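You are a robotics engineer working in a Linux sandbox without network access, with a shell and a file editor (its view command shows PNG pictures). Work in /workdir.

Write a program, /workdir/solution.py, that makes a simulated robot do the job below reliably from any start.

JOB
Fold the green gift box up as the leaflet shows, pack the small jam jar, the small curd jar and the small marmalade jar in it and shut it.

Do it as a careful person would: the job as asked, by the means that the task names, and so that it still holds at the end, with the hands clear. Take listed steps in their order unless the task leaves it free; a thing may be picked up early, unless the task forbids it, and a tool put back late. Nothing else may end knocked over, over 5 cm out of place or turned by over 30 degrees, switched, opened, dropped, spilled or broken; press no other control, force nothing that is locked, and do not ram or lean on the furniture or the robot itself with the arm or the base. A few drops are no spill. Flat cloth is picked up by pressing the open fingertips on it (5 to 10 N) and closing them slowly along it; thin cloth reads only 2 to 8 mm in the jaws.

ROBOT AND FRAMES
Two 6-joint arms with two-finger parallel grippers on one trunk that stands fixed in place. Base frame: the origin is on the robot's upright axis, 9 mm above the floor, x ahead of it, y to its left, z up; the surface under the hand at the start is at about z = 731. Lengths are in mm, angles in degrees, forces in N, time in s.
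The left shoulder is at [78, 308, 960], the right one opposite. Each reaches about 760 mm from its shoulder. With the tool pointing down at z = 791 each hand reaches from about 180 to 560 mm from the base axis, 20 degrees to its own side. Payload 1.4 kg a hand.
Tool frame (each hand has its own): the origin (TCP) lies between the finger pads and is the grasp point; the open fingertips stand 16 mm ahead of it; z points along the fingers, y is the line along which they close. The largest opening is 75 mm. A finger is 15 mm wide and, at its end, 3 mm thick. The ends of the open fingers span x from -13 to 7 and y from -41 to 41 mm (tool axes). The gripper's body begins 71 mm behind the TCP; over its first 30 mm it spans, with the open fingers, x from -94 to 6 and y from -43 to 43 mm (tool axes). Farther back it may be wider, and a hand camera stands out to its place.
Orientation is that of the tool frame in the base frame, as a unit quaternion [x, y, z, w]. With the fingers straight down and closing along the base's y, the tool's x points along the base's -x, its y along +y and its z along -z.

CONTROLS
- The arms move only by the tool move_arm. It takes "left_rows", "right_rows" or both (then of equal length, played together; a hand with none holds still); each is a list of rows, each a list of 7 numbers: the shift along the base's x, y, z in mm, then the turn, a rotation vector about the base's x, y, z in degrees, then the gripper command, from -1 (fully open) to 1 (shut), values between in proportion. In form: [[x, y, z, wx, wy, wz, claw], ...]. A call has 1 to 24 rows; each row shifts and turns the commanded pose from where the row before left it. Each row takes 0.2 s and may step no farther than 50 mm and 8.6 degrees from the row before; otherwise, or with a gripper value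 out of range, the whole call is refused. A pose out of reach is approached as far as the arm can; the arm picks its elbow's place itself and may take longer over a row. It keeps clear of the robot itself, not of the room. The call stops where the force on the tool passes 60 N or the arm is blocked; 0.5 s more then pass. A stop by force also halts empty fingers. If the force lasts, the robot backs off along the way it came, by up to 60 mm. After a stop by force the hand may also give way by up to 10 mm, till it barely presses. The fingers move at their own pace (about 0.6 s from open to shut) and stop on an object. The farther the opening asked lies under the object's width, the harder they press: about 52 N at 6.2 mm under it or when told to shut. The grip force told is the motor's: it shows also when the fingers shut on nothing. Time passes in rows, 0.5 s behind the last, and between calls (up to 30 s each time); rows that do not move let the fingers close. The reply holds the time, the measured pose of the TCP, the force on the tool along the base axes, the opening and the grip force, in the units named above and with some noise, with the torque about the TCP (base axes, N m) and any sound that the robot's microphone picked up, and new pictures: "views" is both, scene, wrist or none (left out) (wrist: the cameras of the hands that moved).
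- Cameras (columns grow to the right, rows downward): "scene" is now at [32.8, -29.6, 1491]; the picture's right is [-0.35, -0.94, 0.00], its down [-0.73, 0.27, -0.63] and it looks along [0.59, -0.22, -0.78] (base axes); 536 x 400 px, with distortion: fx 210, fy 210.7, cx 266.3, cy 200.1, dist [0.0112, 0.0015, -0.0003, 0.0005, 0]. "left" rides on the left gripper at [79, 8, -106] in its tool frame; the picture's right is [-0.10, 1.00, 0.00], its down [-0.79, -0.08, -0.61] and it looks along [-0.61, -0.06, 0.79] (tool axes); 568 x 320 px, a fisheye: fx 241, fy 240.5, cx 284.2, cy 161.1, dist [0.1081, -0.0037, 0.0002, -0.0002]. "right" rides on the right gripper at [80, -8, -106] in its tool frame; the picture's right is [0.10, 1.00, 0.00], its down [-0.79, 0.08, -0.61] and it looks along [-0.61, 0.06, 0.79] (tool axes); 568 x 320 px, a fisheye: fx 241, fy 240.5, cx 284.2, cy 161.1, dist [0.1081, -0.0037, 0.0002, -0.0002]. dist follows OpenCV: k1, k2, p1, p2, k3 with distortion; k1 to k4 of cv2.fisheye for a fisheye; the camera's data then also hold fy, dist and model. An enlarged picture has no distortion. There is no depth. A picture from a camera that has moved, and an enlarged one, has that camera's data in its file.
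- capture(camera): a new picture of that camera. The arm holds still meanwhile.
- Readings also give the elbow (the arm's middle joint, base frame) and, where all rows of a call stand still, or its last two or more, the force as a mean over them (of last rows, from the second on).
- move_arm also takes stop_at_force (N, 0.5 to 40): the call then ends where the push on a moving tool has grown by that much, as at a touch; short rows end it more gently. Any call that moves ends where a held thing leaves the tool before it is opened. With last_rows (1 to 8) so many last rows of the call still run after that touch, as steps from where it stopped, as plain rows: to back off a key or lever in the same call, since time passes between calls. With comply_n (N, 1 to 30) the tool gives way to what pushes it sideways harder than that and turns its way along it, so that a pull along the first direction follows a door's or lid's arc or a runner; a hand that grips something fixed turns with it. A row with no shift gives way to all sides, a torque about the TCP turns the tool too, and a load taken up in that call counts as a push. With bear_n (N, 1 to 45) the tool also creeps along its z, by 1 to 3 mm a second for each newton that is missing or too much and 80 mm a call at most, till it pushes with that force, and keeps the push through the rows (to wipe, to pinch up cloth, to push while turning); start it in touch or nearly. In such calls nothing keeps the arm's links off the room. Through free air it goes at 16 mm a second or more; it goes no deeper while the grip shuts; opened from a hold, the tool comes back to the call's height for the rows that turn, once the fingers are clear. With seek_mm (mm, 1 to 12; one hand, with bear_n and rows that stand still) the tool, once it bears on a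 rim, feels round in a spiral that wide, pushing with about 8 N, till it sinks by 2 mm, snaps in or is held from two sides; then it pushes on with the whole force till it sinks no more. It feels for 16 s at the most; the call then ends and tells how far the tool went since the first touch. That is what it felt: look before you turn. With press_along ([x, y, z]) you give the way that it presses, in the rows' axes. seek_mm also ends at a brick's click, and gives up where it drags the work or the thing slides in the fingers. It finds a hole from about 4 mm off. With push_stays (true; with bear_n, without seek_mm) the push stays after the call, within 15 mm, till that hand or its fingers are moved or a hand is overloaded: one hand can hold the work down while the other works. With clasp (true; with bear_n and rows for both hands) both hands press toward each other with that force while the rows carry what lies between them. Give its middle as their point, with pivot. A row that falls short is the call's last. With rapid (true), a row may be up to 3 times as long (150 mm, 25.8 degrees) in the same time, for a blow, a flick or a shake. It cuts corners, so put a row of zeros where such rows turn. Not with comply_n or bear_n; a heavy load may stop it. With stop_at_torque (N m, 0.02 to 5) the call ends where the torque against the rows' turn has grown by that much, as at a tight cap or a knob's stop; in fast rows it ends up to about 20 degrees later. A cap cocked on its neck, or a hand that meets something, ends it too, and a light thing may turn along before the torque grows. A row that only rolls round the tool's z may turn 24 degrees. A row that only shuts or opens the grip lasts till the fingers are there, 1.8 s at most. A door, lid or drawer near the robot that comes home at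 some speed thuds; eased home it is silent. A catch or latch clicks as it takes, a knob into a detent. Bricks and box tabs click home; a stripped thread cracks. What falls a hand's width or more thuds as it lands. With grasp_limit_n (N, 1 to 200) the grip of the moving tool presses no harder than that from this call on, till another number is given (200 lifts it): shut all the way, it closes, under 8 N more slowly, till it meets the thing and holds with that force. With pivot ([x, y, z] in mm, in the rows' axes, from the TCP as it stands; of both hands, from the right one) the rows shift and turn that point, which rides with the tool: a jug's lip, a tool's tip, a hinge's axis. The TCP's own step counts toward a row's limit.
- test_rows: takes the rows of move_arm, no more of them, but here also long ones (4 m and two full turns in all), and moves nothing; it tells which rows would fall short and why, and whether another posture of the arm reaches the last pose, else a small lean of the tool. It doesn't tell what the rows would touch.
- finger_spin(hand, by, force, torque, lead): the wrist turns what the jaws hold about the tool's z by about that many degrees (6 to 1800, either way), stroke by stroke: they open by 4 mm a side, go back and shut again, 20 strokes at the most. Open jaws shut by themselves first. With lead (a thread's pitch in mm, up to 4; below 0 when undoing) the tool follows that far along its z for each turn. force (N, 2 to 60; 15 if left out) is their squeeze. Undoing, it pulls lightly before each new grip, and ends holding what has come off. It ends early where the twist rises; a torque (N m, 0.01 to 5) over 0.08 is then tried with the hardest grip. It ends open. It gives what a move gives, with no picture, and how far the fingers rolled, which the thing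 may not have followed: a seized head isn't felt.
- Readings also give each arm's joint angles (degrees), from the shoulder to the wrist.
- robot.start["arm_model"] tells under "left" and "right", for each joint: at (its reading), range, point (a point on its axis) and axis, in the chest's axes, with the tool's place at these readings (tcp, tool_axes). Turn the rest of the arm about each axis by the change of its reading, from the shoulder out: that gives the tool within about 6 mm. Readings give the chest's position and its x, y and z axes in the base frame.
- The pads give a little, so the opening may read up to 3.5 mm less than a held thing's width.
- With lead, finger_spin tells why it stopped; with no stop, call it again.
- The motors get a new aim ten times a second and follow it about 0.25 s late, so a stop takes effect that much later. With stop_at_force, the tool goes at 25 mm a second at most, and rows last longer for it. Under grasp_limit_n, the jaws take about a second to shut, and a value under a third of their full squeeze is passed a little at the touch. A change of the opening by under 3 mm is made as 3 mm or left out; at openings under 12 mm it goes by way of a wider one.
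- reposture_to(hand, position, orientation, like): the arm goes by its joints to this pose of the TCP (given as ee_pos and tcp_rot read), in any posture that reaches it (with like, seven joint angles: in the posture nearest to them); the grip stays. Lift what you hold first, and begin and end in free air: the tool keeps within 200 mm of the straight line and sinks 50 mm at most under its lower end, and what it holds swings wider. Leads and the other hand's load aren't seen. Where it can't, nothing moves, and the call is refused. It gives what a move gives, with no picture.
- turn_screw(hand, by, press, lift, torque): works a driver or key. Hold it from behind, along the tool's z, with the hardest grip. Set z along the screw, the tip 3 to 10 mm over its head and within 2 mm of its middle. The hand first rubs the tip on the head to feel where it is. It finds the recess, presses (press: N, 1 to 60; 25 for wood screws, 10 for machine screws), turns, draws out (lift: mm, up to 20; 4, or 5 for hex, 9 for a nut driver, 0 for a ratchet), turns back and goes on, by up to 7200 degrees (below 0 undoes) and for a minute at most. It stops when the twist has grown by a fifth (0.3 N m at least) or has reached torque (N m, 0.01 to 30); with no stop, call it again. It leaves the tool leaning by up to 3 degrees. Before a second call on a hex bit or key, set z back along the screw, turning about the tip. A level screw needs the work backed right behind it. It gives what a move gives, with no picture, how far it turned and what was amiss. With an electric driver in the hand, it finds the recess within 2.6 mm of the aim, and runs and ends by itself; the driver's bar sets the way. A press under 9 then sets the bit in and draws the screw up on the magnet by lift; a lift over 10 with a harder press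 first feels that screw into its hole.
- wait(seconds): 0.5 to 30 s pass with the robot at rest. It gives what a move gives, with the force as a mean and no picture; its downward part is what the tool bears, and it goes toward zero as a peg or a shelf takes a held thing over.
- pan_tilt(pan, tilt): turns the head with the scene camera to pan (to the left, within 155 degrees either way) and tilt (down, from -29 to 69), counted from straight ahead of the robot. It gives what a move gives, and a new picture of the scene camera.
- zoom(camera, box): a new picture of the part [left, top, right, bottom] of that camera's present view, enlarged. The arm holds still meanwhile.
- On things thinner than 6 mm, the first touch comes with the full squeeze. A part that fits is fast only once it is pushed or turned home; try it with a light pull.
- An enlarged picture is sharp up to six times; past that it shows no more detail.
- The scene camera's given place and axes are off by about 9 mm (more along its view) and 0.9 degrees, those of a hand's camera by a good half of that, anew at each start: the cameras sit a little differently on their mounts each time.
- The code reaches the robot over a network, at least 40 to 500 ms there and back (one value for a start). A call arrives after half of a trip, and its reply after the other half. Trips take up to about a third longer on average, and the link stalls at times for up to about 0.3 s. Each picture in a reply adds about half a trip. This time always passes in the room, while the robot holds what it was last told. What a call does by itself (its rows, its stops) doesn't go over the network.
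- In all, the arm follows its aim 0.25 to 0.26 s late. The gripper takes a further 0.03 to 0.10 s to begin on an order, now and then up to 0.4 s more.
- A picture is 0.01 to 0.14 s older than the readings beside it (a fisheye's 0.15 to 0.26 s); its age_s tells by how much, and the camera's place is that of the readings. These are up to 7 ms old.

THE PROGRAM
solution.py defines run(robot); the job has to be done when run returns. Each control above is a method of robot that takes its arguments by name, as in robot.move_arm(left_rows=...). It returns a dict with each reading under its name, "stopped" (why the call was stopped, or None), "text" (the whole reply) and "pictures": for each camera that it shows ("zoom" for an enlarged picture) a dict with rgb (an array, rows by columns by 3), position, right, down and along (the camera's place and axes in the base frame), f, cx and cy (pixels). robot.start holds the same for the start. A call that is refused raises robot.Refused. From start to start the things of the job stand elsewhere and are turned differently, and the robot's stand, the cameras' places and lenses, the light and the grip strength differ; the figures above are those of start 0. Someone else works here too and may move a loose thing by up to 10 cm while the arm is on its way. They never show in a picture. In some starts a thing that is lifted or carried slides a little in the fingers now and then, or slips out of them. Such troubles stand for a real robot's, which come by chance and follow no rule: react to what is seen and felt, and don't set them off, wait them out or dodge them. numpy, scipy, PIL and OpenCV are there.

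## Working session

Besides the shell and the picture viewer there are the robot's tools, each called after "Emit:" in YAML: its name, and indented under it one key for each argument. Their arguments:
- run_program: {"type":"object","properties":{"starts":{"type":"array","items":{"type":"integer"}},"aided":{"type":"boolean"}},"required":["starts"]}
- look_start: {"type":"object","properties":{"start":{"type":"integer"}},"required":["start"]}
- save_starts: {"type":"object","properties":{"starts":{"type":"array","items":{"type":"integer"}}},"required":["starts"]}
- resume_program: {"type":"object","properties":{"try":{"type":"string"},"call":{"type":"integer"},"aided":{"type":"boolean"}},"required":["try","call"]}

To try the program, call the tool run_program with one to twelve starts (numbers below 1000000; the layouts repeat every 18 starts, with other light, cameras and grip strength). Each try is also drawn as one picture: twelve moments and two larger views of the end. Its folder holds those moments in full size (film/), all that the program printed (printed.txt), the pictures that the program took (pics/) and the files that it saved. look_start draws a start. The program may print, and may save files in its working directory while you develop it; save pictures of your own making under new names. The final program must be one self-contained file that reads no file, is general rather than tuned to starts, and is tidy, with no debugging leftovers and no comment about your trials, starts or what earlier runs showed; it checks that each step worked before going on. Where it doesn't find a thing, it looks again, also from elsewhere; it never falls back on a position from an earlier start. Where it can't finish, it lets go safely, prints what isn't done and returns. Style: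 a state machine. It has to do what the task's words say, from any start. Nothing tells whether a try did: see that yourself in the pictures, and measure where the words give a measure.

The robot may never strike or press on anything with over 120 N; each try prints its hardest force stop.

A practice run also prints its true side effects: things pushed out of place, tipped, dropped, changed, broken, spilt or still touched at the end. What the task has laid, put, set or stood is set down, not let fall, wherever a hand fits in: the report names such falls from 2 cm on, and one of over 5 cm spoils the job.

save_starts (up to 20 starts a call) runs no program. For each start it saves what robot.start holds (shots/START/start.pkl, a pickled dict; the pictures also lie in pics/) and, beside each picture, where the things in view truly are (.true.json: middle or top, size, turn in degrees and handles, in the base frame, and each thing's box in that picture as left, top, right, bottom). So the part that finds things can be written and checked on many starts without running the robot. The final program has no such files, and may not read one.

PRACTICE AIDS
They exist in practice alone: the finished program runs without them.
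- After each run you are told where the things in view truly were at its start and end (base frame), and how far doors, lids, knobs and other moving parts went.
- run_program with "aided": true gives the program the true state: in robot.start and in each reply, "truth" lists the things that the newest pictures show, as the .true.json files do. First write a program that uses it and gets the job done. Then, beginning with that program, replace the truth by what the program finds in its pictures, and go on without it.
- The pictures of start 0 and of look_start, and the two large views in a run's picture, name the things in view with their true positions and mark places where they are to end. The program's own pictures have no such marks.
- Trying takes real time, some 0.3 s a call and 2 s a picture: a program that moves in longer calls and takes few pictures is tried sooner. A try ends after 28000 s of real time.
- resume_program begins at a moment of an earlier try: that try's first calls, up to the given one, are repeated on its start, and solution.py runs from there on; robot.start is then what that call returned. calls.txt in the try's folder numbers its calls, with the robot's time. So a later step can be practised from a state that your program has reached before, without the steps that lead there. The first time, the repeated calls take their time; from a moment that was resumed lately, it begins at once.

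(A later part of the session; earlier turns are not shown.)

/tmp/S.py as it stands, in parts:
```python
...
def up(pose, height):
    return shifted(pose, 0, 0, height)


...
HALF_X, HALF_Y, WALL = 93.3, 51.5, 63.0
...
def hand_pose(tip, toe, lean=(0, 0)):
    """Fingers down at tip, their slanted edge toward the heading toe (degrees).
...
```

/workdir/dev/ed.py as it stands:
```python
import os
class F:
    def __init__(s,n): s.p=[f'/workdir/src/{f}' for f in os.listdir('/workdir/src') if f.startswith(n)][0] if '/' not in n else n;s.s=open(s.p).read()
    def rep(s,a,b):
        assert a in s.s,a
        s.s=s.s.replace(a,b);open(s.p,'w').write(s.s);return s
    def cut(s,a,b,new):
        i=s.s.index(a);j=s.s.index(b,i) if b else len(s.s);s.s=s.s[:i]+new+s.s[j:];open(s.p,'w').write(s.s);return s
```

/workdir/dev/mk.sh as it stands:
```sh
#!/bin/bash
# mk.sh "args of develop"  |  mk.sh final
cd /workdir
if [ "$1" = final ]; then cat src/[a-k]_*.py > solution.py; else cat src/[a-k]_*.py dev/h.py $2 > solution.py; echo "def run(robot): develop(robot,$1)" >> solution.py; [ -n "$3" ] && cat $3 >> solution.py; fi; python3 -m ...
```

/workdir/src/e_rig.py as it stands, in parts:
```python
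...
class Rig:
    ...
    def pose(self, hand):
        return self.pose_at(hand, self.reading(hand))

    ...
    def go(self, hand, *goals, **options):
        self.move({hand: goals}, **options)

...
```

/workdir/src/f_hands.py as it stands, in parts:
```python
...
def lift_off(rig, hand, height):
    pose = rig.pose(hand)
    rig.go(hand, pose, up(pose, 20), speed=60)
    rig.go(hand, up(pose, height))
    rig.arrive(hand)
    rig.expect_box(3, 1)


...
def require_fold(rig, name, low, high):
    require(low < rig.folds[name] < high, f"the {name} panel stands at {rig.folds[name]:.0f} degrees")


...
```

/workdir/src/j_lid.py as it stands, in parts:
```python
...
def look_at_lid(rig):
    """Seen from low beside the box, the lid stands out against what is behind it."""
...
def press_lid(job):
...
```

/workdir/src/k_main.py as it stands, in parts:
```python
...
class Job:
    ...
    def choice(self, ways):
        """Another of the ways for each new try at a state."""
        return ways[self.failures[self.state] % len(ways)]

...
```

```bash
cd /workdir && cat src/e_rig.py && cat src/f_hands.py && cat dev/h.py
```

```text
# ---------------------------------------------------------------- where things truly are

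class Estimate:
    """Kalman filter over the box's place, each arm's errors and the head camera's error."""

    BOX = slice(0, 4)  # x, y, table height, heading
    PART = {"left": slice(4, 22), "right": slice(22, 40), "scene": slice(40, 46)}
    # joint offsets, sag of three joints, fingertip shift, shoulder shift, shoulder turn
    ARM_SPREAD = [1, 1, 1, 3, 3, 3] + [0.7] * 3 + [1.2] * 3 + [7] * 3 + [0.6] * 3
    SLACK = vec(0.8, 0.8, 0.5, 0.15, 0.15, 0.15)  # the part of a camera's error that isn't modelled

    def __init__(self):
        self.values = np.r_[0, 0, TABLE_GUESS, np.zeros(43)]
        self.covariance = np.diag(vec(0, 0, 12, 0, *self.ARM_SPREAD * 2, 6, 6, 8, 0.6, 0.6, 0.6) ** 2)

    def box(self, values=None):
        x, y, z, angle = (self.values if values is None else values)[self.BOX]
        return frame((x, y, z), turn(angle * Z))

    def box_may_have_moved(self, shift, angle):
        self.covariance[self.BOX, self.BOX] += np.diag(vec(shift, shift, 0, angle) ** 2)

    def true_pose(self, part, read, values=None):
        """The true pose of a hand, or of the head camera, that is read as given."""
        e = (self.values if values is None else values)[self.PART[part]]
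        if part == "scene":
            return nudged(read, e)
        q = joints_for(part, read)
        if q is None:
            return read
        links = link_frames(part, q)
        hand = (links[5][:3, 3] + links[6][:3, 3]) / 2
        across = links[0][:3, 0]
        levers = [(hand - links[joint][:3, 3]) @ across / 400 for joint in (1, 2, 3)]
        q = q + e[:6] + vec(0, *(e[6:9] * levers), 0, 0)
        return frame(e[12:15]) @ about(SHOULDER[part], e[15:18]) @ link_frames(part, q)[-1] @ frame(e[9:12])

    def reading_for(self, hand, pose):
        """The reading at which the hand truly has the pose."""
        read = pose
        for _ in range(3):
            read = nudged(read, difference(pose, self.true_pose(hand, read)))
        return read

    def updated(self, view_of, fit):
        """The estimate after a picture, that picture's camera in the box frame, and its fit.

        view_of(values) gives that camera, fit(camera, its covariance) fits it to the picture.
        """
        camera = view_of(self.values)
        jacobian = np.column_stack([difference(view_of(self.values + 0.01 * step), camera) / 0.01
                                    for step in np.eye(len(self.values))])
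        prior = jacobian @ self.covariance @ jacobian.T + np.diag(self.SLACK ** 2)
        found = fit(camera, prior)
        gain = self.covariance @ jacobian.T @ np.linalg.inv(prior)
        covariance = self.covariance - gain @ (prior - found.covariance[:6, :6]) @ gain.T
        after = Estimate()
        after.values, after.covariance = self.values + gain @ found.change[:6], (covariance + covariance.T) / 2
        return after, nudged(camera, found.change), found


# ---------------------------------------------------------------- the robot

MOST_ROWS = 24
PICTURE_AGE = 0.4  # seconds after which a hand's camera shows where the hand has come to rest
LOAD_LEFT = 0.15  # the share of its push that an arm keeps when its aim is reset to its reading


class Goal(NamedTuple):
    """A pose of the fingertips in the box frame, an opening, and what to exert there (N, N m)."""
    pose: np.ndarray
    opening: float = None
    push: np.ndarray = np.zeros(3)
    twist: np.ndarray = np.zeros(3)


def as_goal(goal):
    return goal if isinstance(goal, Goal) else Goal(goal)


class Rig:
    """The robot, moved and watched in the frame of the box."""

    def __init__(self, robot):
        self.robot = robot
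        self.reply = robot.start
        self.estimate = Estimate()
        self.folds = dict.fromkeys(PANELS, 0.0)
        self.aim = {hand: self.reading(hand) for hand in HANDS}
        self.opening = {hand: self.width(hand) for hand in HANDS}
        self.goal = dict.fromkeys(HANDS)
        self.wanted = {hand: joints_for(hand, self.aim[hand]) for hand in HANDS}
        self.lead = {hand: np.zeros(6) for hand in HANDS}
        self.trim = {hand: np.zeros(6) for hand in HANDS}
        pictures = robot.start["pictures"]
        self.gains = {camera: white_balance(Picture(data)) for camera, data in pictures.items()}
        pictures = {camera: Picture(data, self.gains[camera]) for camera, data in pictures.items()}
        self.card = card_greenness(pictures.values())
        self.overview = pictures["scene"]
        self.nominal_mount = {hand: inverse(self.reading(hand)) @ pictures[hand].pose for hand in HANDS}
        self.mount = {hand: calibrate_mount(pictures[hand], self.nominal_mount[hand], self.width(hand))[0]
                      for hand in HANDS}

    def call(self, control, **arguments):
        try:
            reply = getattr(self.robot, control)(**arguments)
        except self.robot.Refused as refusal:
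            raise Trouble(f"{control} was refused: {refusal}") from refusal
        if "left_ee_pos" in reply:
            self.reply = reply
        return reply

    # -- what the arms feel

    def reading(self, hand):
        axes = Rotation.from_quat(self.reply[f"{hand}_tcp_rot"]).as_matrix()
        return frame(self.reply[f"{hand}_ee_pos"], axes) @ TIP

    def width(self, hand):
        return self.reply[f"{hand}_grip_width"]

    @property
    def box(self):
        return self.estimate.box()

    def pose_at(self, hand, read):
        """The hand's true pose in the box frame at a reading."""
        return inverse(self.box) @ nudged(self.estimate.true_pose(hand, read), self.trim[hand])

    def pose(self, hand):
        return self.pose_at(hand, self.reading(hand))

    def lag(self, hand):
        """From the fingertips to their goal."""
        return self.goal[hand].pose[:3, 3] - self.pose(hand)[:3, 3]

    # -- moving

    def joints(self, hand, pose):
        """The joint readings at which the hand truly has the pose, leant a little where the arm needs it."""
        pose = nudged(self.box @ pose, -self.trim[hand])
        across = unit(np.cross(pose[:3, 3] - SHOULDER[hand], Z))
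        for lean, axis in itertools.product(sorted(range(-12, 13, 2), key=abs), (across, 0.75 * Z)):
            q = joints_for(hand, self.estimate.reading_for(hand, about(pose[:3, 3], lean * axis) @ pose))
            if q is not None and np.all((LOWEST < q) & (q < HIGHEST)) and q[2] > FOREARM_BEND + 18:
                return q
        raise Trouble(f"the {hand} hand can't reach its place")

    def aim_for(self, hand, goal):
        """What to command so that the soft joints, led by their friction, meet the goal."""
        q = self.joints(hand, goal.pose)
        step, self.wanted[hand] = q - self.wanted[hand], q
        self.lead[hand] += np.minimum(abs(step), 1) * (np.sign(step) * FRICTION - self.lead[hand])
        levers, axes = tip_levers(hand, q) @ self.box[:3, :3]
        return link_frames(hand, q + self.lead[hand] + (levers @ goal.push + axes @ goal.twist) / STIFFNESS)[-1]

    def move(self, paths, speed=150.0, rest=0, **options):
        """Moves hands together, each through its list of goals or poses; with None it waits a turn.

        rest is a number of still rows at the end; options go to move_arm.
        """
        tracks = {hand: [(self.aim[hand], self.opening[hand])] for hand in paths}
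        for goals in itertools.zip_longest(*paths.values()):
            legs, count = {}, 1
            for hand, goal in zip(paths, goals):
                aim, opening = before = tracks[hand][-1]
                if goal is not None:
                    goal = self.goal[hand] = as_goal(goal)
                    aim, opening = self.aim_for(hand, goal), opening if goal.opening is None else goal.opening
                legs[hand] = (*before, aim, opening)
                change = difference(aim, before[0])
                count = max(count, math.ceil(np.linalg.norm(change[:3]) / (0.2 * speed)),
                            math.ceil(np.linalg.norm(change[3:]) / min(7.0, speed / 10)))
            for hand, (a, was, b, now) in legs.items():
                tracks[hand] += [(between(a, b, t), was + (now - was) * t) for t in np.arange(1, count + 1) / count]
        steps = [dict(zip(paths, step)) for step in zip(*[track[1:] + track[-1:] * rest for track in tracks.values()])]
        while steps:
            steps = self.play(steps, options)

    def play(self, steps, options):
        """Sends the first of the steps, each an aim and an opening for some hands, and returns those still to be made."""
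        rows = {f"{hand}_rows": [] for hand in steps[0]}
        for step in steps[:MOST_ROWS]:
            for hand, (aim, self.opening[hand]) in step.items():
                before = self.aim[hand] @ inverse(TIP)
                change = difference(aim @ inverse(TIP), before)
                change /= max(1, np.linalg.norm(change[:3]) / 49, np.linalg.norm(change[3:]) / 8.5)
                claw = np.clip(1 - 2 * self.opening[hand] / FULL_OPENING, -1, 1)
                rows[f"{hand}_rows"].append(np.round([*change, claw], 4).tolist())
                self.aim[hand] = nudged(before, change) @ TIP
        reply = self.call("move_arm", **rows, **options)
        if reply["stopped"]:
            return self.after_stop(steps, reply["stopped"])
        short = re.search(r"(left|right) hand out of reach.*?row (\d+).*?short by ([\d.]+) mm", reply["text"])
        return self.after_shortfall(steps, short[1], int(short[2]), float(short[3])) if short else steps[MOST_ROWS:]

    def pressing(self, hand):
        return self.goal[hand] is not None and self.goal[hand].push.any()

    def after_stop(self, steps, reason):
        """A stop resets the aims of both arms, so that a hand which was pressing has to take up its push again."""
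        lost_touch = re.search(r"row (\d+).*left the tool", reason)
        count = max(1, int(lost_touch[1]) - 1) if lost_touch else 1
        idle = {hand: (self.aim[hand], self.opening[hand]) for hand in HANDS if hand not in steps[0]}
        for hand, (aim, _) in (idle | steps[count - 1]).items():
            self.aim[hand] = between(self.reading(hand), aim, LOAD_LEFT if lost_touch else 0)
        require(lost_touch, f"a move was stopped: {reason}")
        if any(map(self.pressing, idle)):
            return [idle | step for step in 3 * [steps[count - 1]] + steps[count:]]
        return steps[count:]

    def after_shortfall(self, steps, hand, count, distance):
        """A call ends with the row in which a hand falls short."""
        for side, (aim, opening) in steps[count - 1].items():
            self.aim[side], self.opening[side] = aim, opening
        if not self.pressing(hand):
            self.aim[hand] = self.reading(hand)
        require(distance < 10, f"the {hand} hand can't reach its place")
        return steps[count:]

    def go(self, hand, *goals, **options):
        self.move({hand: goals}, **options)

    def travel(self, goals, **options):
        """Takes hands through free air to their goals, turning each joint evenly and without sinking."""
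        paths = {}
        for hand, goal in goals.items():
            ends = self.pose(hand), as_goal(goal).pose
            postures = np.linspace(joints_for(hand, self.reading(hand)), self.joints(hand, ends[1]), 5)[1:-1]
            poses = [self.pose_at(hand, link_frames(hand, q)[-1]) for q in postures]
            lowest = min(end[2, 3] for end in ends)
            paths[hand] = [up(pose, max(0, lowest - pose[2, 3])) for pose in poses] + [goal]
        self.move(paths, speed=200, **options)
        for hand in goals:
            self.arrive(hand)

    def arrive(self, hand):
        """Where a hand comes to rest in free air tells how far the robot's aim has drifted from the one kept here."""
        drift = difference(self.reading(hand), link_frames(hand, self.wanted[hand])[-1])
        size = np.linalg.norm(drift[:3])
        self.aim[hand] = nudged(self.aim[hand], drift * np.interp(size, (2, 8), (0.25, 0.9)))
        require(size < 30, f"something is in the {hand} arm's way")

    def settle(self, *hands, tolerance=1.2):
        """Brings hands that are in free air closer to their goals."""
        for _ in range(4):
            off = [hand for hand in hands if np.linalg.norm(self.lag(hand)) > tolerance]
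            if not off:
                return
            for hand in off:
                self.wanted[hand] = self.joints(hand, self.goal[hand].pose)
                self.lead[hand] += np.clip(self.wanted[hand] - joints_for(hand, self.reading(hand)), -1.5, 1.5)
            self.move({hand: [self.goal[hand]] for hand in off})

    # -- looking

    def picture(self, camera, control="capture", **arguments):
        if control != "pan_tilt":
            arguments["camera"] = camera
        if camera in HANDS:
            time.sleep(PICTURE_AGE)
        pictures = self.call(control, **arguments)["pictures"]
        return Picture(pictures["zoom" if control == "zoom" else camera], self.gains[camera], self.card)

    def close_up(self, points):
        """The head camera's enlarged picture of points in the base frame."""
        whole = self.overview
        pixels = whole.project(carry(inverse(self.head_camera(whole)), points))
        corners = np.clip([pixels.min(0) - 8, pixels.max(0) + 8], 0, (whole.width, whole.height))
        return self.picture("scene", "zoom", box=corners.astype(int).ravel().tolist())

    def head_camera(self, picture):
        return self.estimate.true_pose("scene", picture.pose)

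    def view(self, camera):
        """A new picture, and its camera's true pose."""
        picture = self.picture(camera)
        if camera == "scene":
            return picture, self.head_camera(picture)
        return picture, self.box @ self.pose(camera) @ self.mount[camera]

    def expect_box(self, shift, angle, place=None):
        """The box now stands at place, or where it stood, give or take shift and angle."""
        if place is not None:
            self.estimate.values[[0, 1, 3]] = *place[:2, 3], heading(place)
        self.estimate.box_may_have_moved(shift, angle)

    def look(self, camera, *free, doubt=5.0, otherwise=()):
        """Looks at the box and corrects its place, the camera's pose and the free folds.

        otherwise lists other folds that the box may have instead of the believed ones.
        """
        if camera == "scene":
            picture = self.close_up(carry(self.box, np.concatenate(box_outlines(self.folds))))
            read, mount = picture.pose, np.eye(4)
        else:
            picture = self.picture(camera)
            read, mount = picture.pose @ inverse(self.nominal_mount[camera]), self.mount[camera]
        doubts = {name: 2.0 for name, angle in self.folds.items() if angle} | dict.fromkeys(free, doubt)

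        def view_of(values):
            return inverse(self.estimate.box(values)) @ self.estimate.true_pose(camera, read, values) @ mount

        def trial(folds):
            def fit(pose, prior):
                whole = np.diag(np.r_[np.zeros(6), list(doubts.values())] ** 2)
                whole[:6, :6] = prior
                return fit_box(picture, pose, folds, list(doubts), whole)
            return (*self.estimate.updated(view_of, fit), folds)

        def merit(result):
            _, pose, found, folds = result
            fitted = folds | {name: folds[name] + change for name, change in zip(doubts, found.change[6:])}
            return found.share - stray_green(picture, pose, fitted) + 0.02 * (folds == self.folds)

        shapes = [self.folds | other for other in ({}, *otherwise)]
        trials = list(map(trial, shapes))
        if max(found.share for _, _, found, _ in trials) < 0.7:
            self.expect_box(10, 5)
            trials += map(trial, shapes)
        estimate, pose, found, folds = max(trials, key=merit)
        if found.share < 0.5:
            raise Trouble("the box doesn't look as it should")
        self.estimate, self.folds = estimate, folds
        for name, change in zip(doubts, found.change[6:]):
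            self.folds[name] += change
        if camera in HANDS:
            self.trim[camera] = difference(self.box @ pose @ inverse(mount), estimate.true_pose(camera, read))
        return found

    def glance(self, hand, *free, place=None):
        """Reads folds with a hand that is bent by its load. Returns the box's rough place, which isn't kept."""
        kept = copy.deepcopy((self.estimate, self.trim))
        self.expect_box(6, 2, place)
        try:
            self.look(hand, *free, doubt=8)
            return self.box
        finally:
            self.estimate, self.trim = kept


# ---------------------------------------------------------------- what the steps share
# Poses are written for the right hand and mirrored for the left.

def sided(hand, goal):
    if hand == "right":
        return goal
    if isinstance(goal, Goal):
        return Goal(sided(hand, goal.pose), goal.opening, goal.push * (-1, 1, 1), goal.twist * (1, -1, -1))
    return np.diag([-1.0, 1, 1, 1]) @ goal @ np.diag([1.0, -1, 1, 1])


def outward(hand, tip):
    """The heading from the hand's shoulder to a point of the base frame, and the distance."""
    x, y = tip[:2] - SHOULDER[hand][:2]
    return math.degrees(math.atan2(y, x)), math.hypot(x, y)


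def leaning(hand, tip, lean, roll=0):
    """A pose in the base frame that leans toward the shoulder or, below 0, away from the trunk."""
    toe, _ = outward(hand, tip)
    return hand_pose(tip, toe + roll, -lean * vec(cos(toe), sin(toe)) if lean > 0 else (-lean, 0))


def comfort(hand, pose):
    """How far the arm stays from the ends of its joints, from the trunk and from its own shoulder."""
    return min(joint_margin(hand, pose), trunk_gap(pose) - 15, outward(hand, backed(pose, 350)[:3, 3])[1] - 190)


def waypoint(rig, hand, tip):
    """A comfortable pose with the fingertips at a point of the box frame."""
    tip = carry(rig.box, tip)
    poses = [leaning(hand, tip, lean) for lean in sorted(range(-25, 66, 5), key=lambda lean: abs(lean - 8))]
    return inverse(rig.box) @ max(poses, key=lambda pose: min(comfort(hand, pose), 18))


def aside(rig, hand, x=250, y=440, toe=-45):
    """Where a hand waits, out of the head camera's view of the table."""
    side = 1 if hand == "left" else -1
    return inverse(rig.box) @ hand_pose((x, y * side, rig.box[2, 3] + 240), toe * side)


def beside(hand):
    """Where a hand waits over its end of the box."""
    return sided(hand, hand_pose((190, -15, 140), 90, (22, -18)))


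def press(rig, hand, pose, force):
    """Holds the box down with shut fingers."""
    rig.go(hand, Goal(backed(up(pose, 14), 70), 0), up(pose, 14))
    rig.look(hand)
    rig.go(hand, Goal(pose, push=-2 * Z), speed=30)
    require(abs(rig.lag(hand)[2]) < 8, f"the {hand} hand didn't land on the box")
    rig.go(hand, Goal(pose, push=-force * Z), speed=100)
    require(rig.lag(hand)[2] < 25, f"the {hand} hand has slipped off the box")
    rig.expect_box(4, 1)


def lift_off(rig, hand, height):
    pose = rig.pose(hand)
    rig.go(hand, pose, up(pose, 20), speed=60)
    rig.go(hand, up(pose, height))
    rig.arrive(hand)
    rig.expect_box(3, 1)


def let_go(rig, hand):
    pose = rig.pose(hand)
    rig.go(hand, pose, Goal(pose, 30), rest=1)
    rig.go(hand, backed(pose, 45), up(backed(pose, 45), 50))


def require_card(rig, hand):
    require(0.3 < rig.width(hand) < 9, f"the {hand} hand has missed the card")


def require_fold(rig, name, low, high):
    require(low < rig.folds[name] < high, f"the {name} panel stands at {rig.folds[name]:.0f} degrees")


def wings_inside(rig):
    return rig.folds["lid"] > 12 and all(80 < rig.folds[f"{hand} wing"] < 110 for hand in HANDS)


def search_box(rig, camera, shapes):
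    """Takes the hands aside, and finds where the box stands and which of the shapes (sets of folds) it has."""
    rig.travel({hand: aside(rig, hand) for hand in HANDS})
    view, flat = rig.view(camera), max(map(abs, rig.folds.values())) < 40
    sightings = [(*find_box(*view, folds, rig.box, *((500, 180) if flat else (200, 87))), folds) for folds in shapes]
    score, place, folds = max(sightings, key=lambda sighting: sighting[0])
    require(score > 0, "the box isn't in view")
    rig.folds = dict(folds)
    rig.expect_box(10, 4, place)
    unsure = [name for name in PANELS if np.ptp([shape[name] for shape in shapes]) > 10]
    rig.look(camera, *unsure, doubt=8, otherwise=[shape for shape in shapes if shape != folds])


import pickle, copy, os, sys, builtins, traceback, time
np.set_printoptions(precision=1,suppress=True,linewidth=200)
LOG=open('log.txt','w')
def log(*a): builtins.print(*a,file=LOG,flush=True)
def print(*a):
    log('!!',*a);builtins.print(*a)
    if sys.exc_info()[0] not in (None,Trouble): log('!! EXC',traceback.format_exc()[-900:])
def tname(n): return n.replace('green gift box','').strip().replace('wall top','top').replace(' wall','').replace('lid wing','wing').replace('tuck ','')
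SHORT=lambda n:''.join(w[0] for w in n.split()) if ' ' in n else n
TRACE={}
class Dev(Rig):
    def __init__(s,robot):
        s.n=0;s.T={};s.fresh={};Rig.__init__(s,robot);s.take(robot.start)
    def take(s,r):
        if r.get('truth'): s.fresh={tname(t['name']):t for t in r['truth']};s.T.update(s.fresh)
    def call(s,control,**a):
        s.n+=1;r=Rig.call(s,control,**a);s.take(r)
        odd=[l for l in r['text'].split('\n') if not l.startswith(('time_s','left_','right_','chest','head','left joints','right joints')) and control=='move_arm' and 'so far' not in l]
        odd+=[l for l in r['text'].split('\n') if any(w in l for w in ('click','sound','heard','thud')) and l not in odd]
        if odd or r.get('stopped'): log('  !',s.n,' | '.join(odd)[:420] or r.get('stopped'))
        return r
    def tr(s,cam='left'):
        s.call('capture',camera=cam);log('      >',s.n,s.state())
    def force(s,h):
        q=joints_for(h,s.reading(h));return np.linalg.lstsq(tip_levers(h,q)[0]@s.box[:3,:3]/STIFFNESS[:,None],joints_for(h,s.aim[h])-q,rcond=None)[0]
    def who(s):
        f=sys._getframe(2)
        while f.f_code.co_name in('go','_go','move','travel','settle','work'): f=f.f_back
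        return f.f_code.co_name
    def move(s,paths,**a):
        try: Rig.move(s,paths,**a)
        finally: log(f'   {s.n} m {s.who()}',*[f"{h[0].upper()}{s.pose(h)[:3,3].round().astype(int)} lag{s.lag(h).round().astype(int)} F{s.force(h).round().astype(int)} w{s.width(h):.1f}" for h in paths if s.goal[h]])
        if s.who() in TRACE: s.tr(TRACE[s.who()])
    def state(s):
        b=s.T.get('')
        return '' if not b else f"box {b['centre'][0]:.0f} {b['centre'][1]:.0f} {b['yaw']:.0f}"+(f" t{b['tilt']} " if b.get('tilt') else ' ')+' '.join(f"{SHORT(k)}={t['now']:.0f}" for k,t in s.fresh.items() if abs(t.get('now',0))>1.5)
    def look(s,camera,*free,**a):
        k=len(LOOKS);who=s.who()
        try: f=Rig.look(s,camera,*free,**a)
        except Trouble: log(f'  {s.n} LOST {who} #{k}',[L['out'][2:4] for L in LOOKS[k:]],s.state());raise
        b=s.T.get('');e=f"err{s.box[:2,3]-b['centre'][:2]} {wrap(heading(s.box)-b['yaw']):.1f}" if b else f'{s.box[:2,3].round()} {heading(s.box):.0f}'
        log(f'  {s.n} look {who} {camera[0]} #{k} {f.fitting}/{f.sought} {e}',*[f"{SHORT(k)}={s.folds[k]:.0f}"+(f"/{s.fresh[k]['now']:.0f}" if k in s.fresh else '') for k in s.folds if k in free or k in s.fresh and abs(s.fresh[k].get('now',0)-s.folds[k])>7])
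        return f
LOOKS=[];_fit_box=fit_box
def fit_box(picture,camera,folds,free,prior):
    out=_fit_box(picture,camera,folds,free,prior)
    if not hasattr(picture,'small'): picture.small={**picture.__dict__,'rgb':np.clip(picture.rgb,0,255).astype(np.uint8)}
    LOOKS.append(dict(pic=picture.small,camera=camera,folds=dict(folds),free=list(free),prior=prior,out=tuple(out)));return out
def pack(job):
    d={k:v for k,v in job.rig.__dict__.items() if k not in('robot','reply')}
    d['estimate']=dict(d['estimate'].__dict__);d['overview']={**d['overview'].__dict__,'rgb':None};d['goal']={h:g and tuple(g) for h,g in d['goal'].items()}
    return copy.deepcopy((d,job.table and job.table.__dict__,job.plan and tuple(job.plan),job.filled))
def obj(C,d): o=C.__new__(C);o.__dict__.update(d);return o
def unpack(robot,S):
    d,t,p,f=S;r=obj(Dev,d);r.estimate=obj(Estimate,d['estimate']);r.overview=obj(Picture,d['overview']);r.goal={h:g and Goal(*g) for h,g in d['goal'].items()}
    r.robot=robot;r.reply=robot.start;job=Job(r);job.table=obj(Table,t);job.plan=Plan(*p);job.filled=set(f);return job
def develop(robot,resume=None,until=None,most=99,at=None):
    if resume:
        name,S=pickle.load(open(f'/workdir/runs/{resume[0]}/states.pkl','rb'))[resume[1]];job,state=unpack(robot,S),State[at or name];job.done|=set(list(State)[:list(State).index(state)])
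    else: job,state=Job(Dev(robot)),State.SURVEY
    states={};r=job.rig;t0=time.process_time();job.states=states
    try:
        while state and sum(job.failures.values())<most:
            states[r.n]=state.name,pack(job);log('STATE',r.n,state.name,r.state(),*[f"{k[6:9]}{[round(x) for x in t['centre']]}{t['tilt'] or ''}" for k,t in r.T.items() if 'jar' in k and state.name in('CLEAR','PLACE','PACK','WINGS')])
            if state.name=='CLEAR': log('  plan',*[f'{p[:2,3]} {heading(p):.0f}' for p in job.plan],'table',round(np.linalg.norm(job.table.frame[:3,3])),round(heading(job.table.frame)),np.round(job.table.ends),np.round(job.table.leaflet or 0))
            if state.name==until: break
            state=job.step(state)
    except Exception: print(traceback.format_exc()[-600:])
    finally:
        pickle.dump(states,open('states.pkl','wb'));pickle.dump(LOOKS,open('looks.pkl','wb'));log('END',r.n,state,r.state(),f'cpu {time.process_time()-t0:.0f}')
    return job
```

```bash
cd /workdir && python3 - <<'E'
import sys
sys.path.insert(0,'dev')
from ed import F
f=F('j_')
f.rep('''def press_lid(job):
    rig, hand = job.rig, "right"
    home = hand_pose((0, -38, WALL + 2), 90, (10, -10))''','''def press_lid(job):
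    """The lid is let go slowly, so that the friction of its flap and wings can hold it."""
    rig, hand = job.rig, "right"
    home = hand_pose((0, -30, WALL + 2), 90, (10, -10))''')
f=F('j_')
f.rep('''speed=40, rest=5)
    lift_off(rig, hand, 75)
    look_at_lid(rig)
    require_fold(rig, "lid", 86, 100)''','''speed=40, rest=5)
    rig.go(hand, up(rig.pose(hand), 14), speed=7)
    lift_off(rig, hand, 60)
    look_at_lid(rig)
    require_fold(rig, "lid", job.choice((86, 86, 84, 82)), 100)''')
E
dev/mk.sh "" && tail -15 src/j_lid.py
```

```text
    look_at_lid(rig)
    require(is_tucked(rig), "the flap has stayed outside")


def press_lid(job):
    """The lid is let go slowly, so that the friction of its flap and wings can hold it."""
    rig, hand = job.rig, "right"
    home = hand_pose((0, -30, WALL + 2), 90, (10, -10))
    rig.travel({hand: Goal(up(home, 75), 0)})
    rig.go(hand, Goal(home, push=-2 * Z), speed=30)
    rig.go(hand, Goal(home, push=-job.choice((14, 20, 26)) * Z), speed=40, rest=5)
    rig.go(hand, up(rig.pose(hand), 14), speed=7)
    lift_off(rig, hand, 60)
    look_at_lid(rig)
    require_fold(rig, "lid", job.choice((86, 86, 84, 82)), 100)
```

Emit:
run_program:
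  starts: [105,106,107,108,109,110,111,112,113,114,115,116]
  aided: true

```text
start 105: the program ran to its end; ended at 93 s after 73 calls; force stops 0; side effects: none; picture: runs/160_start105/film.png
truly, at the start (base frame, mm): green gift box middle [447.0, 20.0, 744.0], turned -137.0 degrees; small jam jar middle [277.0, 358.0, 763.0], turned 53.0 degrees; green gift box inside top [450.0, 17.0, 746.0], turned -137.0 degrees; small curd jar middle [466.0, 349.0, 763.0], turned 54.0 degrees; small marmalade jar middle [543.0, -266.0, 763.0], turned -79.0 degrees; green gift box front wall middle [391.0, 81.0, 744.0], turned to 0.0 degrees (shut 90.0, open 0.0); green gift box left front ear middle [474.0, 156.0, 744.0], turned to -0.0 degrees (shut 90.0, open 0.0); green gift box right front ear middle [309.0, 4.0, 744.0], turned to -0.0 degrees (shut 90.0, open 0.0); green gift box left outer wall middle [539.0, 105.0, 744.0], turned to -0.0 degrees (shut 90.0, open 0.0); green gift box left wall top middle [565.0, 129.0, 744.0], turned to -0.0 degrees (shut 90.0, open 0.0); green gift box left inner wall middle [590.0, 152.0, 744.0], turned to -0.0 degrees (shut 90.0, open 0.0); green gift box right outer wall middle [356.0, -65.0, 744.0], turned to -0.0 degrees (shut 90.0, open 0.0); green gift box right wall top middle [330.0, -88.0, 744.0], turned to -0.0 degrees (shut 90.0, open 0.0); green gift box back wall middle [504.0, -41.0, 744.0], turned to -0.0 degrees (shut 90.0, open 0.0); green gift box left back ear middle [585.0, 37.0, 744.0], turned to 0.0 degrees (shut 90.0, open 0.0); green gift box right lid wing middle [482.0, -172.0, 744.0], turned to 0.0 degrees (shut 90.0, open 0.0)
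truly, at the end (base frame, mm): green gift box middle [447.0, 20.0, 744.0], turned -137.0 degrees; small jam jar middle [277.0, 358.0, 763.0], turned 53.0 degrees; green gift box inside top [450.0, 17.0, 746.0], turned -137.0 degrees; small curd jar middle [466.0, 349.0, 763.0], turned 54.0 degrees; small marmalade jar middle [543.0, -266.0, 763.0], turned -79.0 degrees
truly, parts that move: green gift box front wall turns from 90 (shut) to 0 (open) degrees: 0 at the start, 0 to 0 on the way, 0 at the end; green gift box left front ear turns from 90 (shut) to 0 (open) degrees: -0 at the start, -0 to -0 on the way, -0 at the end; green gift box right front ear turns from 90 (shut) to 0 (open) degrees: -0 at the start, -0 to -0 on the way, -0 at the end; green gift box left outer wall turns from 90 (shut) to 0 (open) degrees: -0 at the start, -0 to -0 on the way, -0 at the end; green gift box left wall top turns from 90 (shut) to 0 (open) degrees: -0 at the start, -0 to -0 on the way, -0 at the end; green gift box left inner wall turns from 90 (shut) to 0 (open) degrees: -0 at the start, -0 to -0 on the way, -0 at the end; green gift box right outer wall turns from 90 (shut) to 0 (open) degrees: -0 at the start, -0 to -0 on the way, -0 at the end; green gift box right wall top turns from 90 (shut) to 0 (open) degrees: -0 at the start, -0 to -0 on the way, -0 at the end
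Trying to stand the jars aside: the jar has gone.
Trying to stand the jars aside: the jar has gone.
Trying to stand the jars aside: the jar has gone.
Trying to stand the jars aside: the jar has gone.

start 106: the program ran to its end; ended at 1176 s after 571 calls; force stops 0; side effects: none; picture: runs/160_start106/film.png
truly, at the start (base frame, mm): green gift box middle [303.0, -53.0, 736.0], turned -105.0 degrees; small jam jar middle [340.0, 307.0, 754.0], turned -43.0 degrees; green gift box inside top [306.0, -54.0, 737.0], turned -105.0 degrees; small curd jar middle [557.0, 137.0, 754.0], turned -152.0 degrees; small marmalade jar middle [489.0, -309.0, 754.0], turned 141.0 degrees; green gift box right back ear middle [353.0, -183.0, 736.0], turned to 0.0 degrees (shut 90.0, open 0.0); green gift box left inner wall middle [351.0, 134.0, 736.0], turned to -0.0 degrees (shut 90.0, open 0.0); green gift box left wall top middle [343.0, 102.0, 736.0], turned to -0.0 degrees (shut 90.0, open 0.0); green gift box right lid wing middle [435.0, -196.0, 736.0], turned to 0.0 degrees (shut 90.0, open 0.0); green gift box right outer wall middle [271.0, -174.0, 736.0], turned to -0.0 degrees (shut 90.0, open 0.0); green gift box left outer wall middle [334.0, 68.0, 736.0], turned to -0.0 degrees (shut 90.0, open 0.0); green gift box right wall top middle [262.0, -208.0, 736.0], turned to -0.0 degrees (shut 90.0, open 0.0); green gift box back wall middle [383.0, -74.0, 736.0], turned to -0.0 degrees (shut 90.0, open 0.0); green gift box right inner wall middle [254.0, -241.0, 736.0], turned to -0.0 degrees (shut 90.0, open 0.0); green gift box lid middle [462.0, -95.0, 736.0], turned to -0.0 degrees (shut 90.0, open 0.0); green gift box left back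 ear middle [410.0, 35.0, 736.0], turned to 0.0 degrees (shut 90.0, open 0.0)
truly, at the end (base frame, mm): green gift box middle [393.0, -1.0, 736.0], turned -87.0 degrees; small jam jar middle [395.0, 51.0, 757.0], turned -132.0 degrees; green gift box inside top [397.0, -1.0, 737.0], turned -87.0 degrees; small curd jar middle [385.0, 1.0, 757.0], turned 130.0 degrees; green gift box right wall top middle [398.0, -91.0, 799.0], turned to 92.5 degrees (shut 90.0, open 0.0); green gift box left wall top middle [389.0, 89.0, 799.0], turned to 93.6 degrees (shut 90.0, open 0.0); green gift box right front ear middle [368.0, -92.0, 766.0], turned to 89.4 degrees (shut 90.0, open 0.0); green gift box left front ear middle [360.0, 88.0, 766.0], turned to 89.4 degrees (shut 90.0, open 0.0); green gift box right outer wall middle [398.0, -94.0, 768.0], turned to 89.6 degrees (shut 90.0, open 0.0); green gift box left outer wall middle [389.0, 93.0, 768.0], turned to 89.6 degrees (shut 90.0, open 0.0); green gift box right inner wall middle [397.0, -87.0, 768.0], turned to 86.8 degrees (shut 90.0, open 0.0); green gift box right lid wing middle [399.0, -83.0, 773.0], turned to 89.0 degrees (shut 90.0, open 0.0); green gift box left inner wall middle [389.0, 86.0, 768.0], turned to 85.7 degrees (shut 90.0, open 0.0); green gift box left lid wing middle [391.0, 82.0, 773.0], turned to 89.0 degrees (shut 90.0, open 0.0)
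truly, parts that move: green gift box right back ear turns from 90 (shut) to 0 (open) degrees: 0 at the start, -50.6 to 171.9 on the way, 89.5 at the end; green gift box left inner wall turns from 90 (shut) to 0 (open) degrees: -0 at the start, -0 to 111.2 on the way, 85.7 at the end; green gift box left wall top turns from 90 (shut) to 0 (open) degrees: -0 at the start, -0 to 93.9 on the way, 93.6 at the end; green gift box right lid wing turns from 90 (shut) to 0 (open) degrees: 0 at the start, 0 to 148.6 on the way, 89 at the end; green gift box right outer wall turns from 90 (shut) to 0 (open) degrees: -0 at the start, -0 to 90.4 on the way, 89.6 at the end; green gift box left outer wall turns from 90 (shut) to 0 (open) degrees: -0 at the start, -0 to 90.4 on the way, 89.6 at the end; green gift box right wall top turns from 90 (shut) to 0 (open) degrees: -0 at the start, -0 to 92.9 on the way, 92.5 at the end; green gift box back wall turns from 90 (shut) to 0 (open) degrees: -0 at the start, -0 to 153.9 on the way, 91.2 at the end

start 107: the program ran to its end; ended at 1146 s after 528 calls; force stops 0; side effects: none; picture: runs/160_start107/film.png
truly, at the start (base frame, mm): green gift box middle [503.0, -33.0, 739.0], turned 95.0 degrees; small jam jar middle [506.0, 272.0, 757.0], turned 116.0 degrees; green gift box inside top [499.0, -33.0, 740.0], turned 95.0 degrees; small curd jar middle [635.0, 263.0, 757.0], turned 106.0 degrees; small marmalade jar middle [413.0, -288.0, 757.0], turned 0.0 degrees; green gift box left lid wing middle [348.0, -151.0, 739.0], turned to 0.0 degrees (shut 90.0, open 0.0); green gift box lid middle [340.0, -46.0, 739.0], turned to -0.0 degrees (shut 90.0, open 0.0); green gift box tuck flap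 middle [262.0, -52.0, 739.0], turned to -0.0 degrees (shut 90.0, open 0.0); green gift box left back ear middle [431.0, -151.0, 739.0], turned to 0.0 degrees (shut 90.0, open 0.0); green gift box back wall middle [421.0, -39.0, 739.0], turned to -0.0 degrees (shut 90.0, open 0.0); green gift box right lid wing middle [331.0, 59.0, 739.0], turned to 0.0 degrees (shut 90.0, open 0.0); green gift box left outer wall middle [513.0, -157.0, 739.0], turned to -0.0 degrees (shut 90.0, open 0.0); green gift box left wall top middle [516.0, -192.0, 739.0], turned to -0.0 degrees (shut 90.0, open 0.0); green gift box right back ear middle [413.0, 73.0, 739.0], turned to 0.0 degrees (shut 90.0, open 0.0); green gift box left inner wall middle [519.0, -226.0, 739.0], turned to -0.0 degrees (shut 90.0, open 0.0); green gift box left front ear middle [594.0, -138.0, 739.0], turned to -0.0 degrees (shut 90.0, open 0.0)
truly, at the end (base frame, mm): green gift box middle [403.0, -1.0, 739.0], turned -92.0 degrees; small jam jar middle [410.0, 51.0, 760.0], turned 30.0 degrees; green gift box inside top [407.0, -1.0, 740.0], turned -92.0 degrees; small curd jar middle [397.0, 2.0, 760.0], turned 18.0 degrees; green gift box right wall top middle [400.0, -91.0, 802.0], turned to 93.4 degrees (shut 90.0, open 0.0); green gift box right front ear middle [371.0, -90.0, 769.0], turned to 89.4 degrees (shut 90.0, open 0.0); green gift box left wall top middle [407.0, 89.0, 802.0], turned to 93.3 degrees (shut 90.0, open 0.0); green gift box right outer wall middle [400.0, -94.0, 771.0], turned to 89.6 degrees (shut 90.0, open 0.0); green gift box left front ear middle [377.0, 90.0, 769.0], turned to 89.4 degrees (shut 90.0, open 0.0); green gift box right inner wall middle [400.0, -87.0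, 771.0], turned to 85.9 degrees (shut 90.0, open 0.0); green gift box right lid wing middle [402.0, -83.0, 777.0], turned to 89.0 degrees (shut 90.0, open 0.0); green gift box left outer wall middle [407.0, 93.0, 771.0], turned to 89.6 degrees (shut 90.0, open 0.0); green gift box left inner wall middle [407.0, 85.0, 771.0], turned to 86.0 degrees (shut 90.0, open 0.0); green gift box left lid wing middle [408.0, 81.0, 777.0], turned to 89.0 degrees (shut 90.0, open 0.0)
truly, parts that move: green gift box left lid wing turns from 90 (shut) to 0 (open) degrees: 0 at the start, -6.2 to 144.2 on the way, 89 at the end; green gift box lid turns from 90 (shut) to 0 (open) degrees: -0 at the start, -64.2 to 91.5 on the way, 91.5 at the end; green gift box tuck flap turns from 90 (shut) to 0 (open) degrees: -0 at the start, -0 to 133.7 on the way, 88.1 at the end; green gift box left back ear turns from 90 (shut) to 0 (open) degrees: 0 at the start, -42.4 to 160.7 on the way, 89.5 at the end; green gift box back wall turns from 90 (shut) to 0 (open) degrees: -0 at the start, -0.1 to 151.5 on the way, 91.2 at the end; green gift box right lid wing turns from 90 (shut) to 0 (open) degrees: 0 at the start, 0 to 145.5 on the way, 89 at the end; green gift box left outer wall turns from 90 (shut) to 0 (open) degrees: -0 at the start, -0 to 90.4 on the way, 89.6 at the end; green gift box left wall top turns from 90 (shut) to 0 (open) degrees: -0 at the start, -0 to 93.5 on the way, 93.3 at the end

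start 108: the program ran to its end; ended at 1145 s after 537 calls; force stops 0; side effects: none; picture: runs/160_start108/film.png
truly, at the start (base frame, mm): green gift box middle [461.0, -157.0, 733.0], turned -66.0 degrees; small jam jar middle [639.0, 136.0, 751.0], turned -176.0 degrees; green gift box inside top [465.0, -155.0, 734.0], turned -66.0 degrees; small curd jar middle [380.0, 135.0, 751.0], turned -108.0 degrees; small marmalade jar middle [583.0, -428.0, 751.0], turned -117.0 degrees; green gift box left front ear middle [341.0, -87.0, 733.0], turned to -0.0 degrees (shut 90.0, open 0.0); green gift box front wall middle [385.0, -190.0, 733.0], turned to 0.0 degrees (shut 90.0, open 0.0); green gift box left outer wall middle [410.0, -42.0, 733.0], turned to -0.0 degrees (shut 90.0, open 0.0); green gift box right front ear middle [432.0, -293.0, 733.0], turned to -0.0 degrees (shut 90.0, open 0.0); green gift box left wall top middle [396.0, -10.0, 733.0], turned to -0.0 degrees (shut 90.0, open 0.0); green gift box left inner wall middle [382.0, 21.0, 733.0], turned to -0.0 degrees (shut 90.0, open 0.0); green gift box right outer wall middle [512.0, -271.0, 733.0], turned to -0.0 degrees (shut 90.0, open 0.0); green gift box left back ear middle [490.0, -21.0, 733.0], turned to 0.0 degrees (shut 90.0, open 0.0); green gift box back wall middle [537.0, -123.0, 733.0], turned to -0.0 degrees (shut 90.0, open 0.0); green gift box right wall top middle [526.0, -303.0, 733.0], turned to -0.0 degrees (shut 90.0, open 0.0); green gift box right back ear middle [581.0, -226.0, 733.0], turned to 0.0 degrees (shut 90.0, open 0.0)
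truly, at the end (base frame, mm): green gift box middle [417.0, 0.0, 733.0], turned -89.0 degrees; small jam jar middle [404.0, 3.0, 754.0], turned 111.0 degrees; green gift box inside top [421.0, 0.0, 734.0], turned -89.0 degrees; small curd jar middle [416.0, 50.0, 754.0], turned -168.0 degrees; green gift box right wall top middle [417.0, -90.0, 795.0], turned to 93.7 degrees (shut 90.0, open 0.0); green gift box left wall top middle [416.0, 90.0, 795.0], turned to 94.1 degrees (shut 90.0, open 0.0); green gift box right front ear middle [388.0, -90.0, 763.0], turned to 89.4 degrees (shut 90.0, open 0.0); green gift box left front ear middle [386.0, 90.0, 763.0], turned to 89.4 degrees (shut 90.0, open 0.0); green gift box right outer wall middle [417.0, -94.0, 764.0], turned to 89.6 degrees (shut 90.0, open 0.0); green gift box left outer wall middle [416.0, 94.0, 764.0], turned to 89.6 degrees (shut 90.0, open 0.0); green gift box right inner wall middle [417.0, -86.0, 765.0], turned to 85.6 degrees (shut 90.0, open 0.0); green gift box right lid wing middle [419.0, -82.0, 770.0], turned to 89.0 degrees (shut 90.0, open 0.0); green gift box left inner wall middle [416.0, 86.0, 764.0], turned to 85.2 degrees (shut 90.0, open 0.0)
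truly, parts that move: green gift box left front ear turns from 90 (shut) to 0 (open) degrees: -0 at the start, -77.3 to 171.9 on the way, 89.4 at the end; green gift box front wall turns from 90 (shut) to 0 (open) degrees: 0 at the start, 0 to 161.1 on the way, 89.2 at the end; green gift box left outer wall turns from 90 (shut) to 0 (open) degrees: -0 at the start, -0 to 90.4 on the way, 89.6 at the end; green gift box right front ear turns from 90 (shut) to 0 (open) degrees: -0 at the start, -77.3 to 172 on the way, 89.4 at the end; green gift box left wall top turns from 90 (shut) to 0 (open) degrees: -0 at the start, -0 to 98.6 on the way, 94.1 at the end; green gift box left inner wall turns from 90 (shut) to 0 (open) degrees: -0 at the start, -0 to 106.6 on the way, 85.2 at the end; green gift box right outer wall turns from 90 (shut) to 0 (open) degrees: -0 at the start, -0.2 to 90.4 on the way, 89.6 at the end; green gift box left back ear turns from 90 (shut) to 0 (open) degrees: 0 at the start, -76 to 158.3 on the way, 89.5 at the end

start 109: the program ran to its end; ended at 1000 s after 499 calls; force stops 0; side effects: none; picture: runs/160_start109/film.png
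truly, at the start (base frame, mm): green gift box middle [438.0, -99.0, 743.0], turned -97.0 degrees; small jam jar middle [556.0, 197.0, 762.0], turned -103.0 degrees; green gift box inside top [442.0, -100.0, 745.0], turned -97.0 degrees; small curd jar middle [630.0, 51.0, 762.0], turned 174.0 degrees; small marmalade jar middle [369.0, -463.0, 762.0], turned -37.0 degrees; green gift box right front ear middle [344.0, -201.0, 743.0], turned to -0.0 degrees (shut 90.0, open 0.0); green gift box right wall top middle [419.0, -258.0, 743.0], turned to -0.0 degrees (shut 90.0, open 0.0); green gift box right outer wall middle [423.0, -223.0, 743.0], turned to -0.0 degrees (shut 90.0, open 0.0); green gift box right inner wall middle [415.0, -292.0, 743.0], turned to -0.0 degrees (shut 90.0, open 0.0); green gift box front wall middle [356.0, -89.0, 743.0], turned to 0.0 degrees (shut 90.0, open 0.0); green gift box right back ear middle [506.0, -221.0, 743.0], turned to 0.0 degrees (shut 90.0, open 0.0); green gift box left front ear middle [371.0, 22.0, 743.0], turned to -0.0 degrees (shut 90.0, open 0.0); green gift box back wall middle [521.0, -109.0, 743.0], turned to -0.0 degrees (shut 90.0, open 0.0); green gift box left wall top middle [458.0, 59.0, 743.0], turned to -0.0 degrees (shut 90.0, open 0.0); green gift box left outer wall middle [453.0, 25.0, 743.0], turned to -0.0 degrees (shut 90.0, open 0.0); green gift box left inner wall middle [462.0, 93.0, 743.0], turned to -0.0 degrees (shut 90.0, open 0.0)
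truly, at the end (base frame, mm): green gift box middle [366.0, 10.0, 743.0], turned -90.0 degrees; small jam jar middle [352.0, 10.0, 765.0], turned 179.0 degrees; green gift box inside top [370.0, 10.0, 745.0], turned -90.0 degrees; small curd jar middle [364.0, 61.0, 765.0], turned 110.0 degrees; green gift box left wall top middle [367.0, 100.0, 806.0], turned to 93.8 degrees (shut 90.0, open 0.0); green gift box right wall top middle [366.0, -80.0, 806.0], turned to 94.2 degrees (shut 90.0, open 0.0); green gift box left front ear middle [337.0, 100.0, 774.0], turned to 89.4 degrees (shut 90.0, open 0.0); green gift box left outer wall middle [367.0, 103.0, 775.0], turned to 89.6 degrees (shut 90.0, open 0.0); green gift box right front ear middle [337.0, -80.0, 774.0], turned to 89.4 degrees (shut 90.0, open 0.0); green gift box left inner wall middle [367.0, 96.0, 775.0], turned to 85.5 degrees (shut 90.0, open 0.0); green gift box right outer wall middle [366.0, -84.0, 775.0], turned to 89.6 degrees (shut 90.0, open 0.0); green gift box left lid wing middle [368.0, 92.0, 782.0], turned to 89.0 degrees (shut 90.0, open 0.0); green gift box right inner wall middle [366.0, -77.0, 775.0], turned to 85.1 degrees (shut 90.0, open 0.0); green gift box right lid wing middle [367.0, -73.0, 782.0], turned to 89.0 degrees (shut 90.0, open 0.0)
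truly, parts that move: green gift box right front ear turns from 90 (shut) to 0 (open) degrees: -0 at the start, -77 to 171.9 on the way, 89.4 at the end; green gift box right wall top turns from 90 (shut) to 0 (open) degrees: -0 at the start, -0.1 to 99.2 on the way, 94.2 at the end; green gift box right outer wall turns from 90 (shut) to 0 (open) degrees: -0 at the start, -0.5 to 90.4 on the way, 89.6 at the end; green gift box right inner wall turns from 90 (shut) to 0 (open) degrees: -0 at the start, -0 to 107.1 on the way, 85.1 at the end; green gift box front wall turns from 90 (shut) to 0 (open) degrees: 0 at the start, 0 to 161 on the way, 89.2 at the end; green gift box right back ear turns from 90 (shut) to 0 (open) degrees: 0 at the start, -75.2 to 170.8 on the way, 89.5 at the end; green gift box left front ear turns from 90 (shut) to 0 (open) degrees: -0 at the start, -77 to 172 on the way, 89.4 at the end; green gift box back wall turns from 90 (shut) to 0 (open) degrees: -0 at the start, -0 to 160.5 on the way, 91.1 at the end

start 110: the program ran to its end; ended at 1180 s after 516 calls; force stops 0; side effects: none; picture: runs/160_start110/film.png
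truly, at the start (base frame, mm): green gift box middle [446.0, -197.0, 733.0], turned -129.0 degrees; small jam jar middle [556.0, 102.0, 752.0], turned -146.0 degrees; green gift box inside top [449.0, -200.0, 735.0], turned -129.0 degrees; small curd jar middle [480.0, 118.0, 752.0], turned 80.0 degrees; small marmalade jar middle [563.0, -426.0, 752.0], turned -140.0 degrees; green gift box right outer wall middle [368.0, -294.0, 733.0], turned to -0.0 degrees (shut 90.0, open 0.0); green gift box right wall top middle [346.0, -321.0, 733.0], turned to -0.0 degrees (shut 90.0, open 0.0); green gift box right front ear middle [312.0, -233.0, 733.0], turned to -0.0 degrees (shut 90.0, open 0.0); green gift box right back ear middle [439.0, -336.0, 733.0], turned to 0.0 degrees (shut 90.0, open 0.0); green gift box right inner wall middle [324.0, -348.0, 733.0], turned to -0.0 degrees (shut 90.0, open 0.0); green gift box front wall middle [382.0, -145.0, 733.0], turned to 0.0 degrees (shut 90.0, open 0.0); green gift box back wall middle [511.0, -249.0, 733.0], turned to -0.0 degrees (shut 90.0, open 0.0); green gift box right lid wing middle [508.0, -382.0, 733.0], turned to 0.0 degrees (shut 90.0, open 0.0); green gift box lid middle [574.0, -301.0, 733.0], turned to -0.0 degrees (shut 90.0, open 0.0); green gift box left front ear middle [454.0, -58.0, 733.0], turned to -0.0 degrees (shut 90.0, open 0.0); green gift box left outer wall middle [525.0, -100.0, 733.0], turned to -0.0 degrees (shut 90.0, open 0.0)
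truly, at the end (base frame, mm): green gift box middle [394.0, -8.0, 733.0], turned -87.0 degrees; small jam jar middle [397.0, 46.0, 755.0], turned 149.0 degrees; green gift box inside top [398.0, -8.0, 735.0], turned -87.0 degrees; small curd jar middle [391.0, -6.0, 755.0], turned 15.0 degrees; green gift box right wall top middle [399.0, -98.0, 796.0], turned to 94.0 degrees (shut 90.0, open 0.0); green gift box left wall top middle [389.0, 82.0, 796.0], turned to 94.1 degrees (shut 90.0, open 0.0); green gift box right front ear middle [369.0, -100.0, 764.0], turned to 89.4 degrees (shut 90.0, open 0.0); green gift box left front ear middle [360.0, 80.0, 764.0], turned to 89.4 degrees (shut 90.0, open 0.0); green gift box right outer wall middle [399.0, -102.0, 765.0], turned to 89.6 degrees (shut 90.0, open 0.0); green gift box left outer wall middle [389.0, 85.0, 765.0], turned to 89.6 degrees (shut 90.0, open 0.0); green gift box right inner wall middle [398.0, -95.0, 765.0], turned to 85.3 degrees (shut 90.0, open 0.0); green gift box right lid wing middle [400.0, -90.0, 771.0], turned to 89.0 degrees (shut 90.0, open 0.0); green gift box left inner wall middle [389.0, 78.0, 765.0], turned to 85.2 degrees (shut 90.0, open 0.0); green gift box left lid wing middle [391.0, 74.0, 771.0], turned to 89.0 degrees (shut 90.0, open 0.0)
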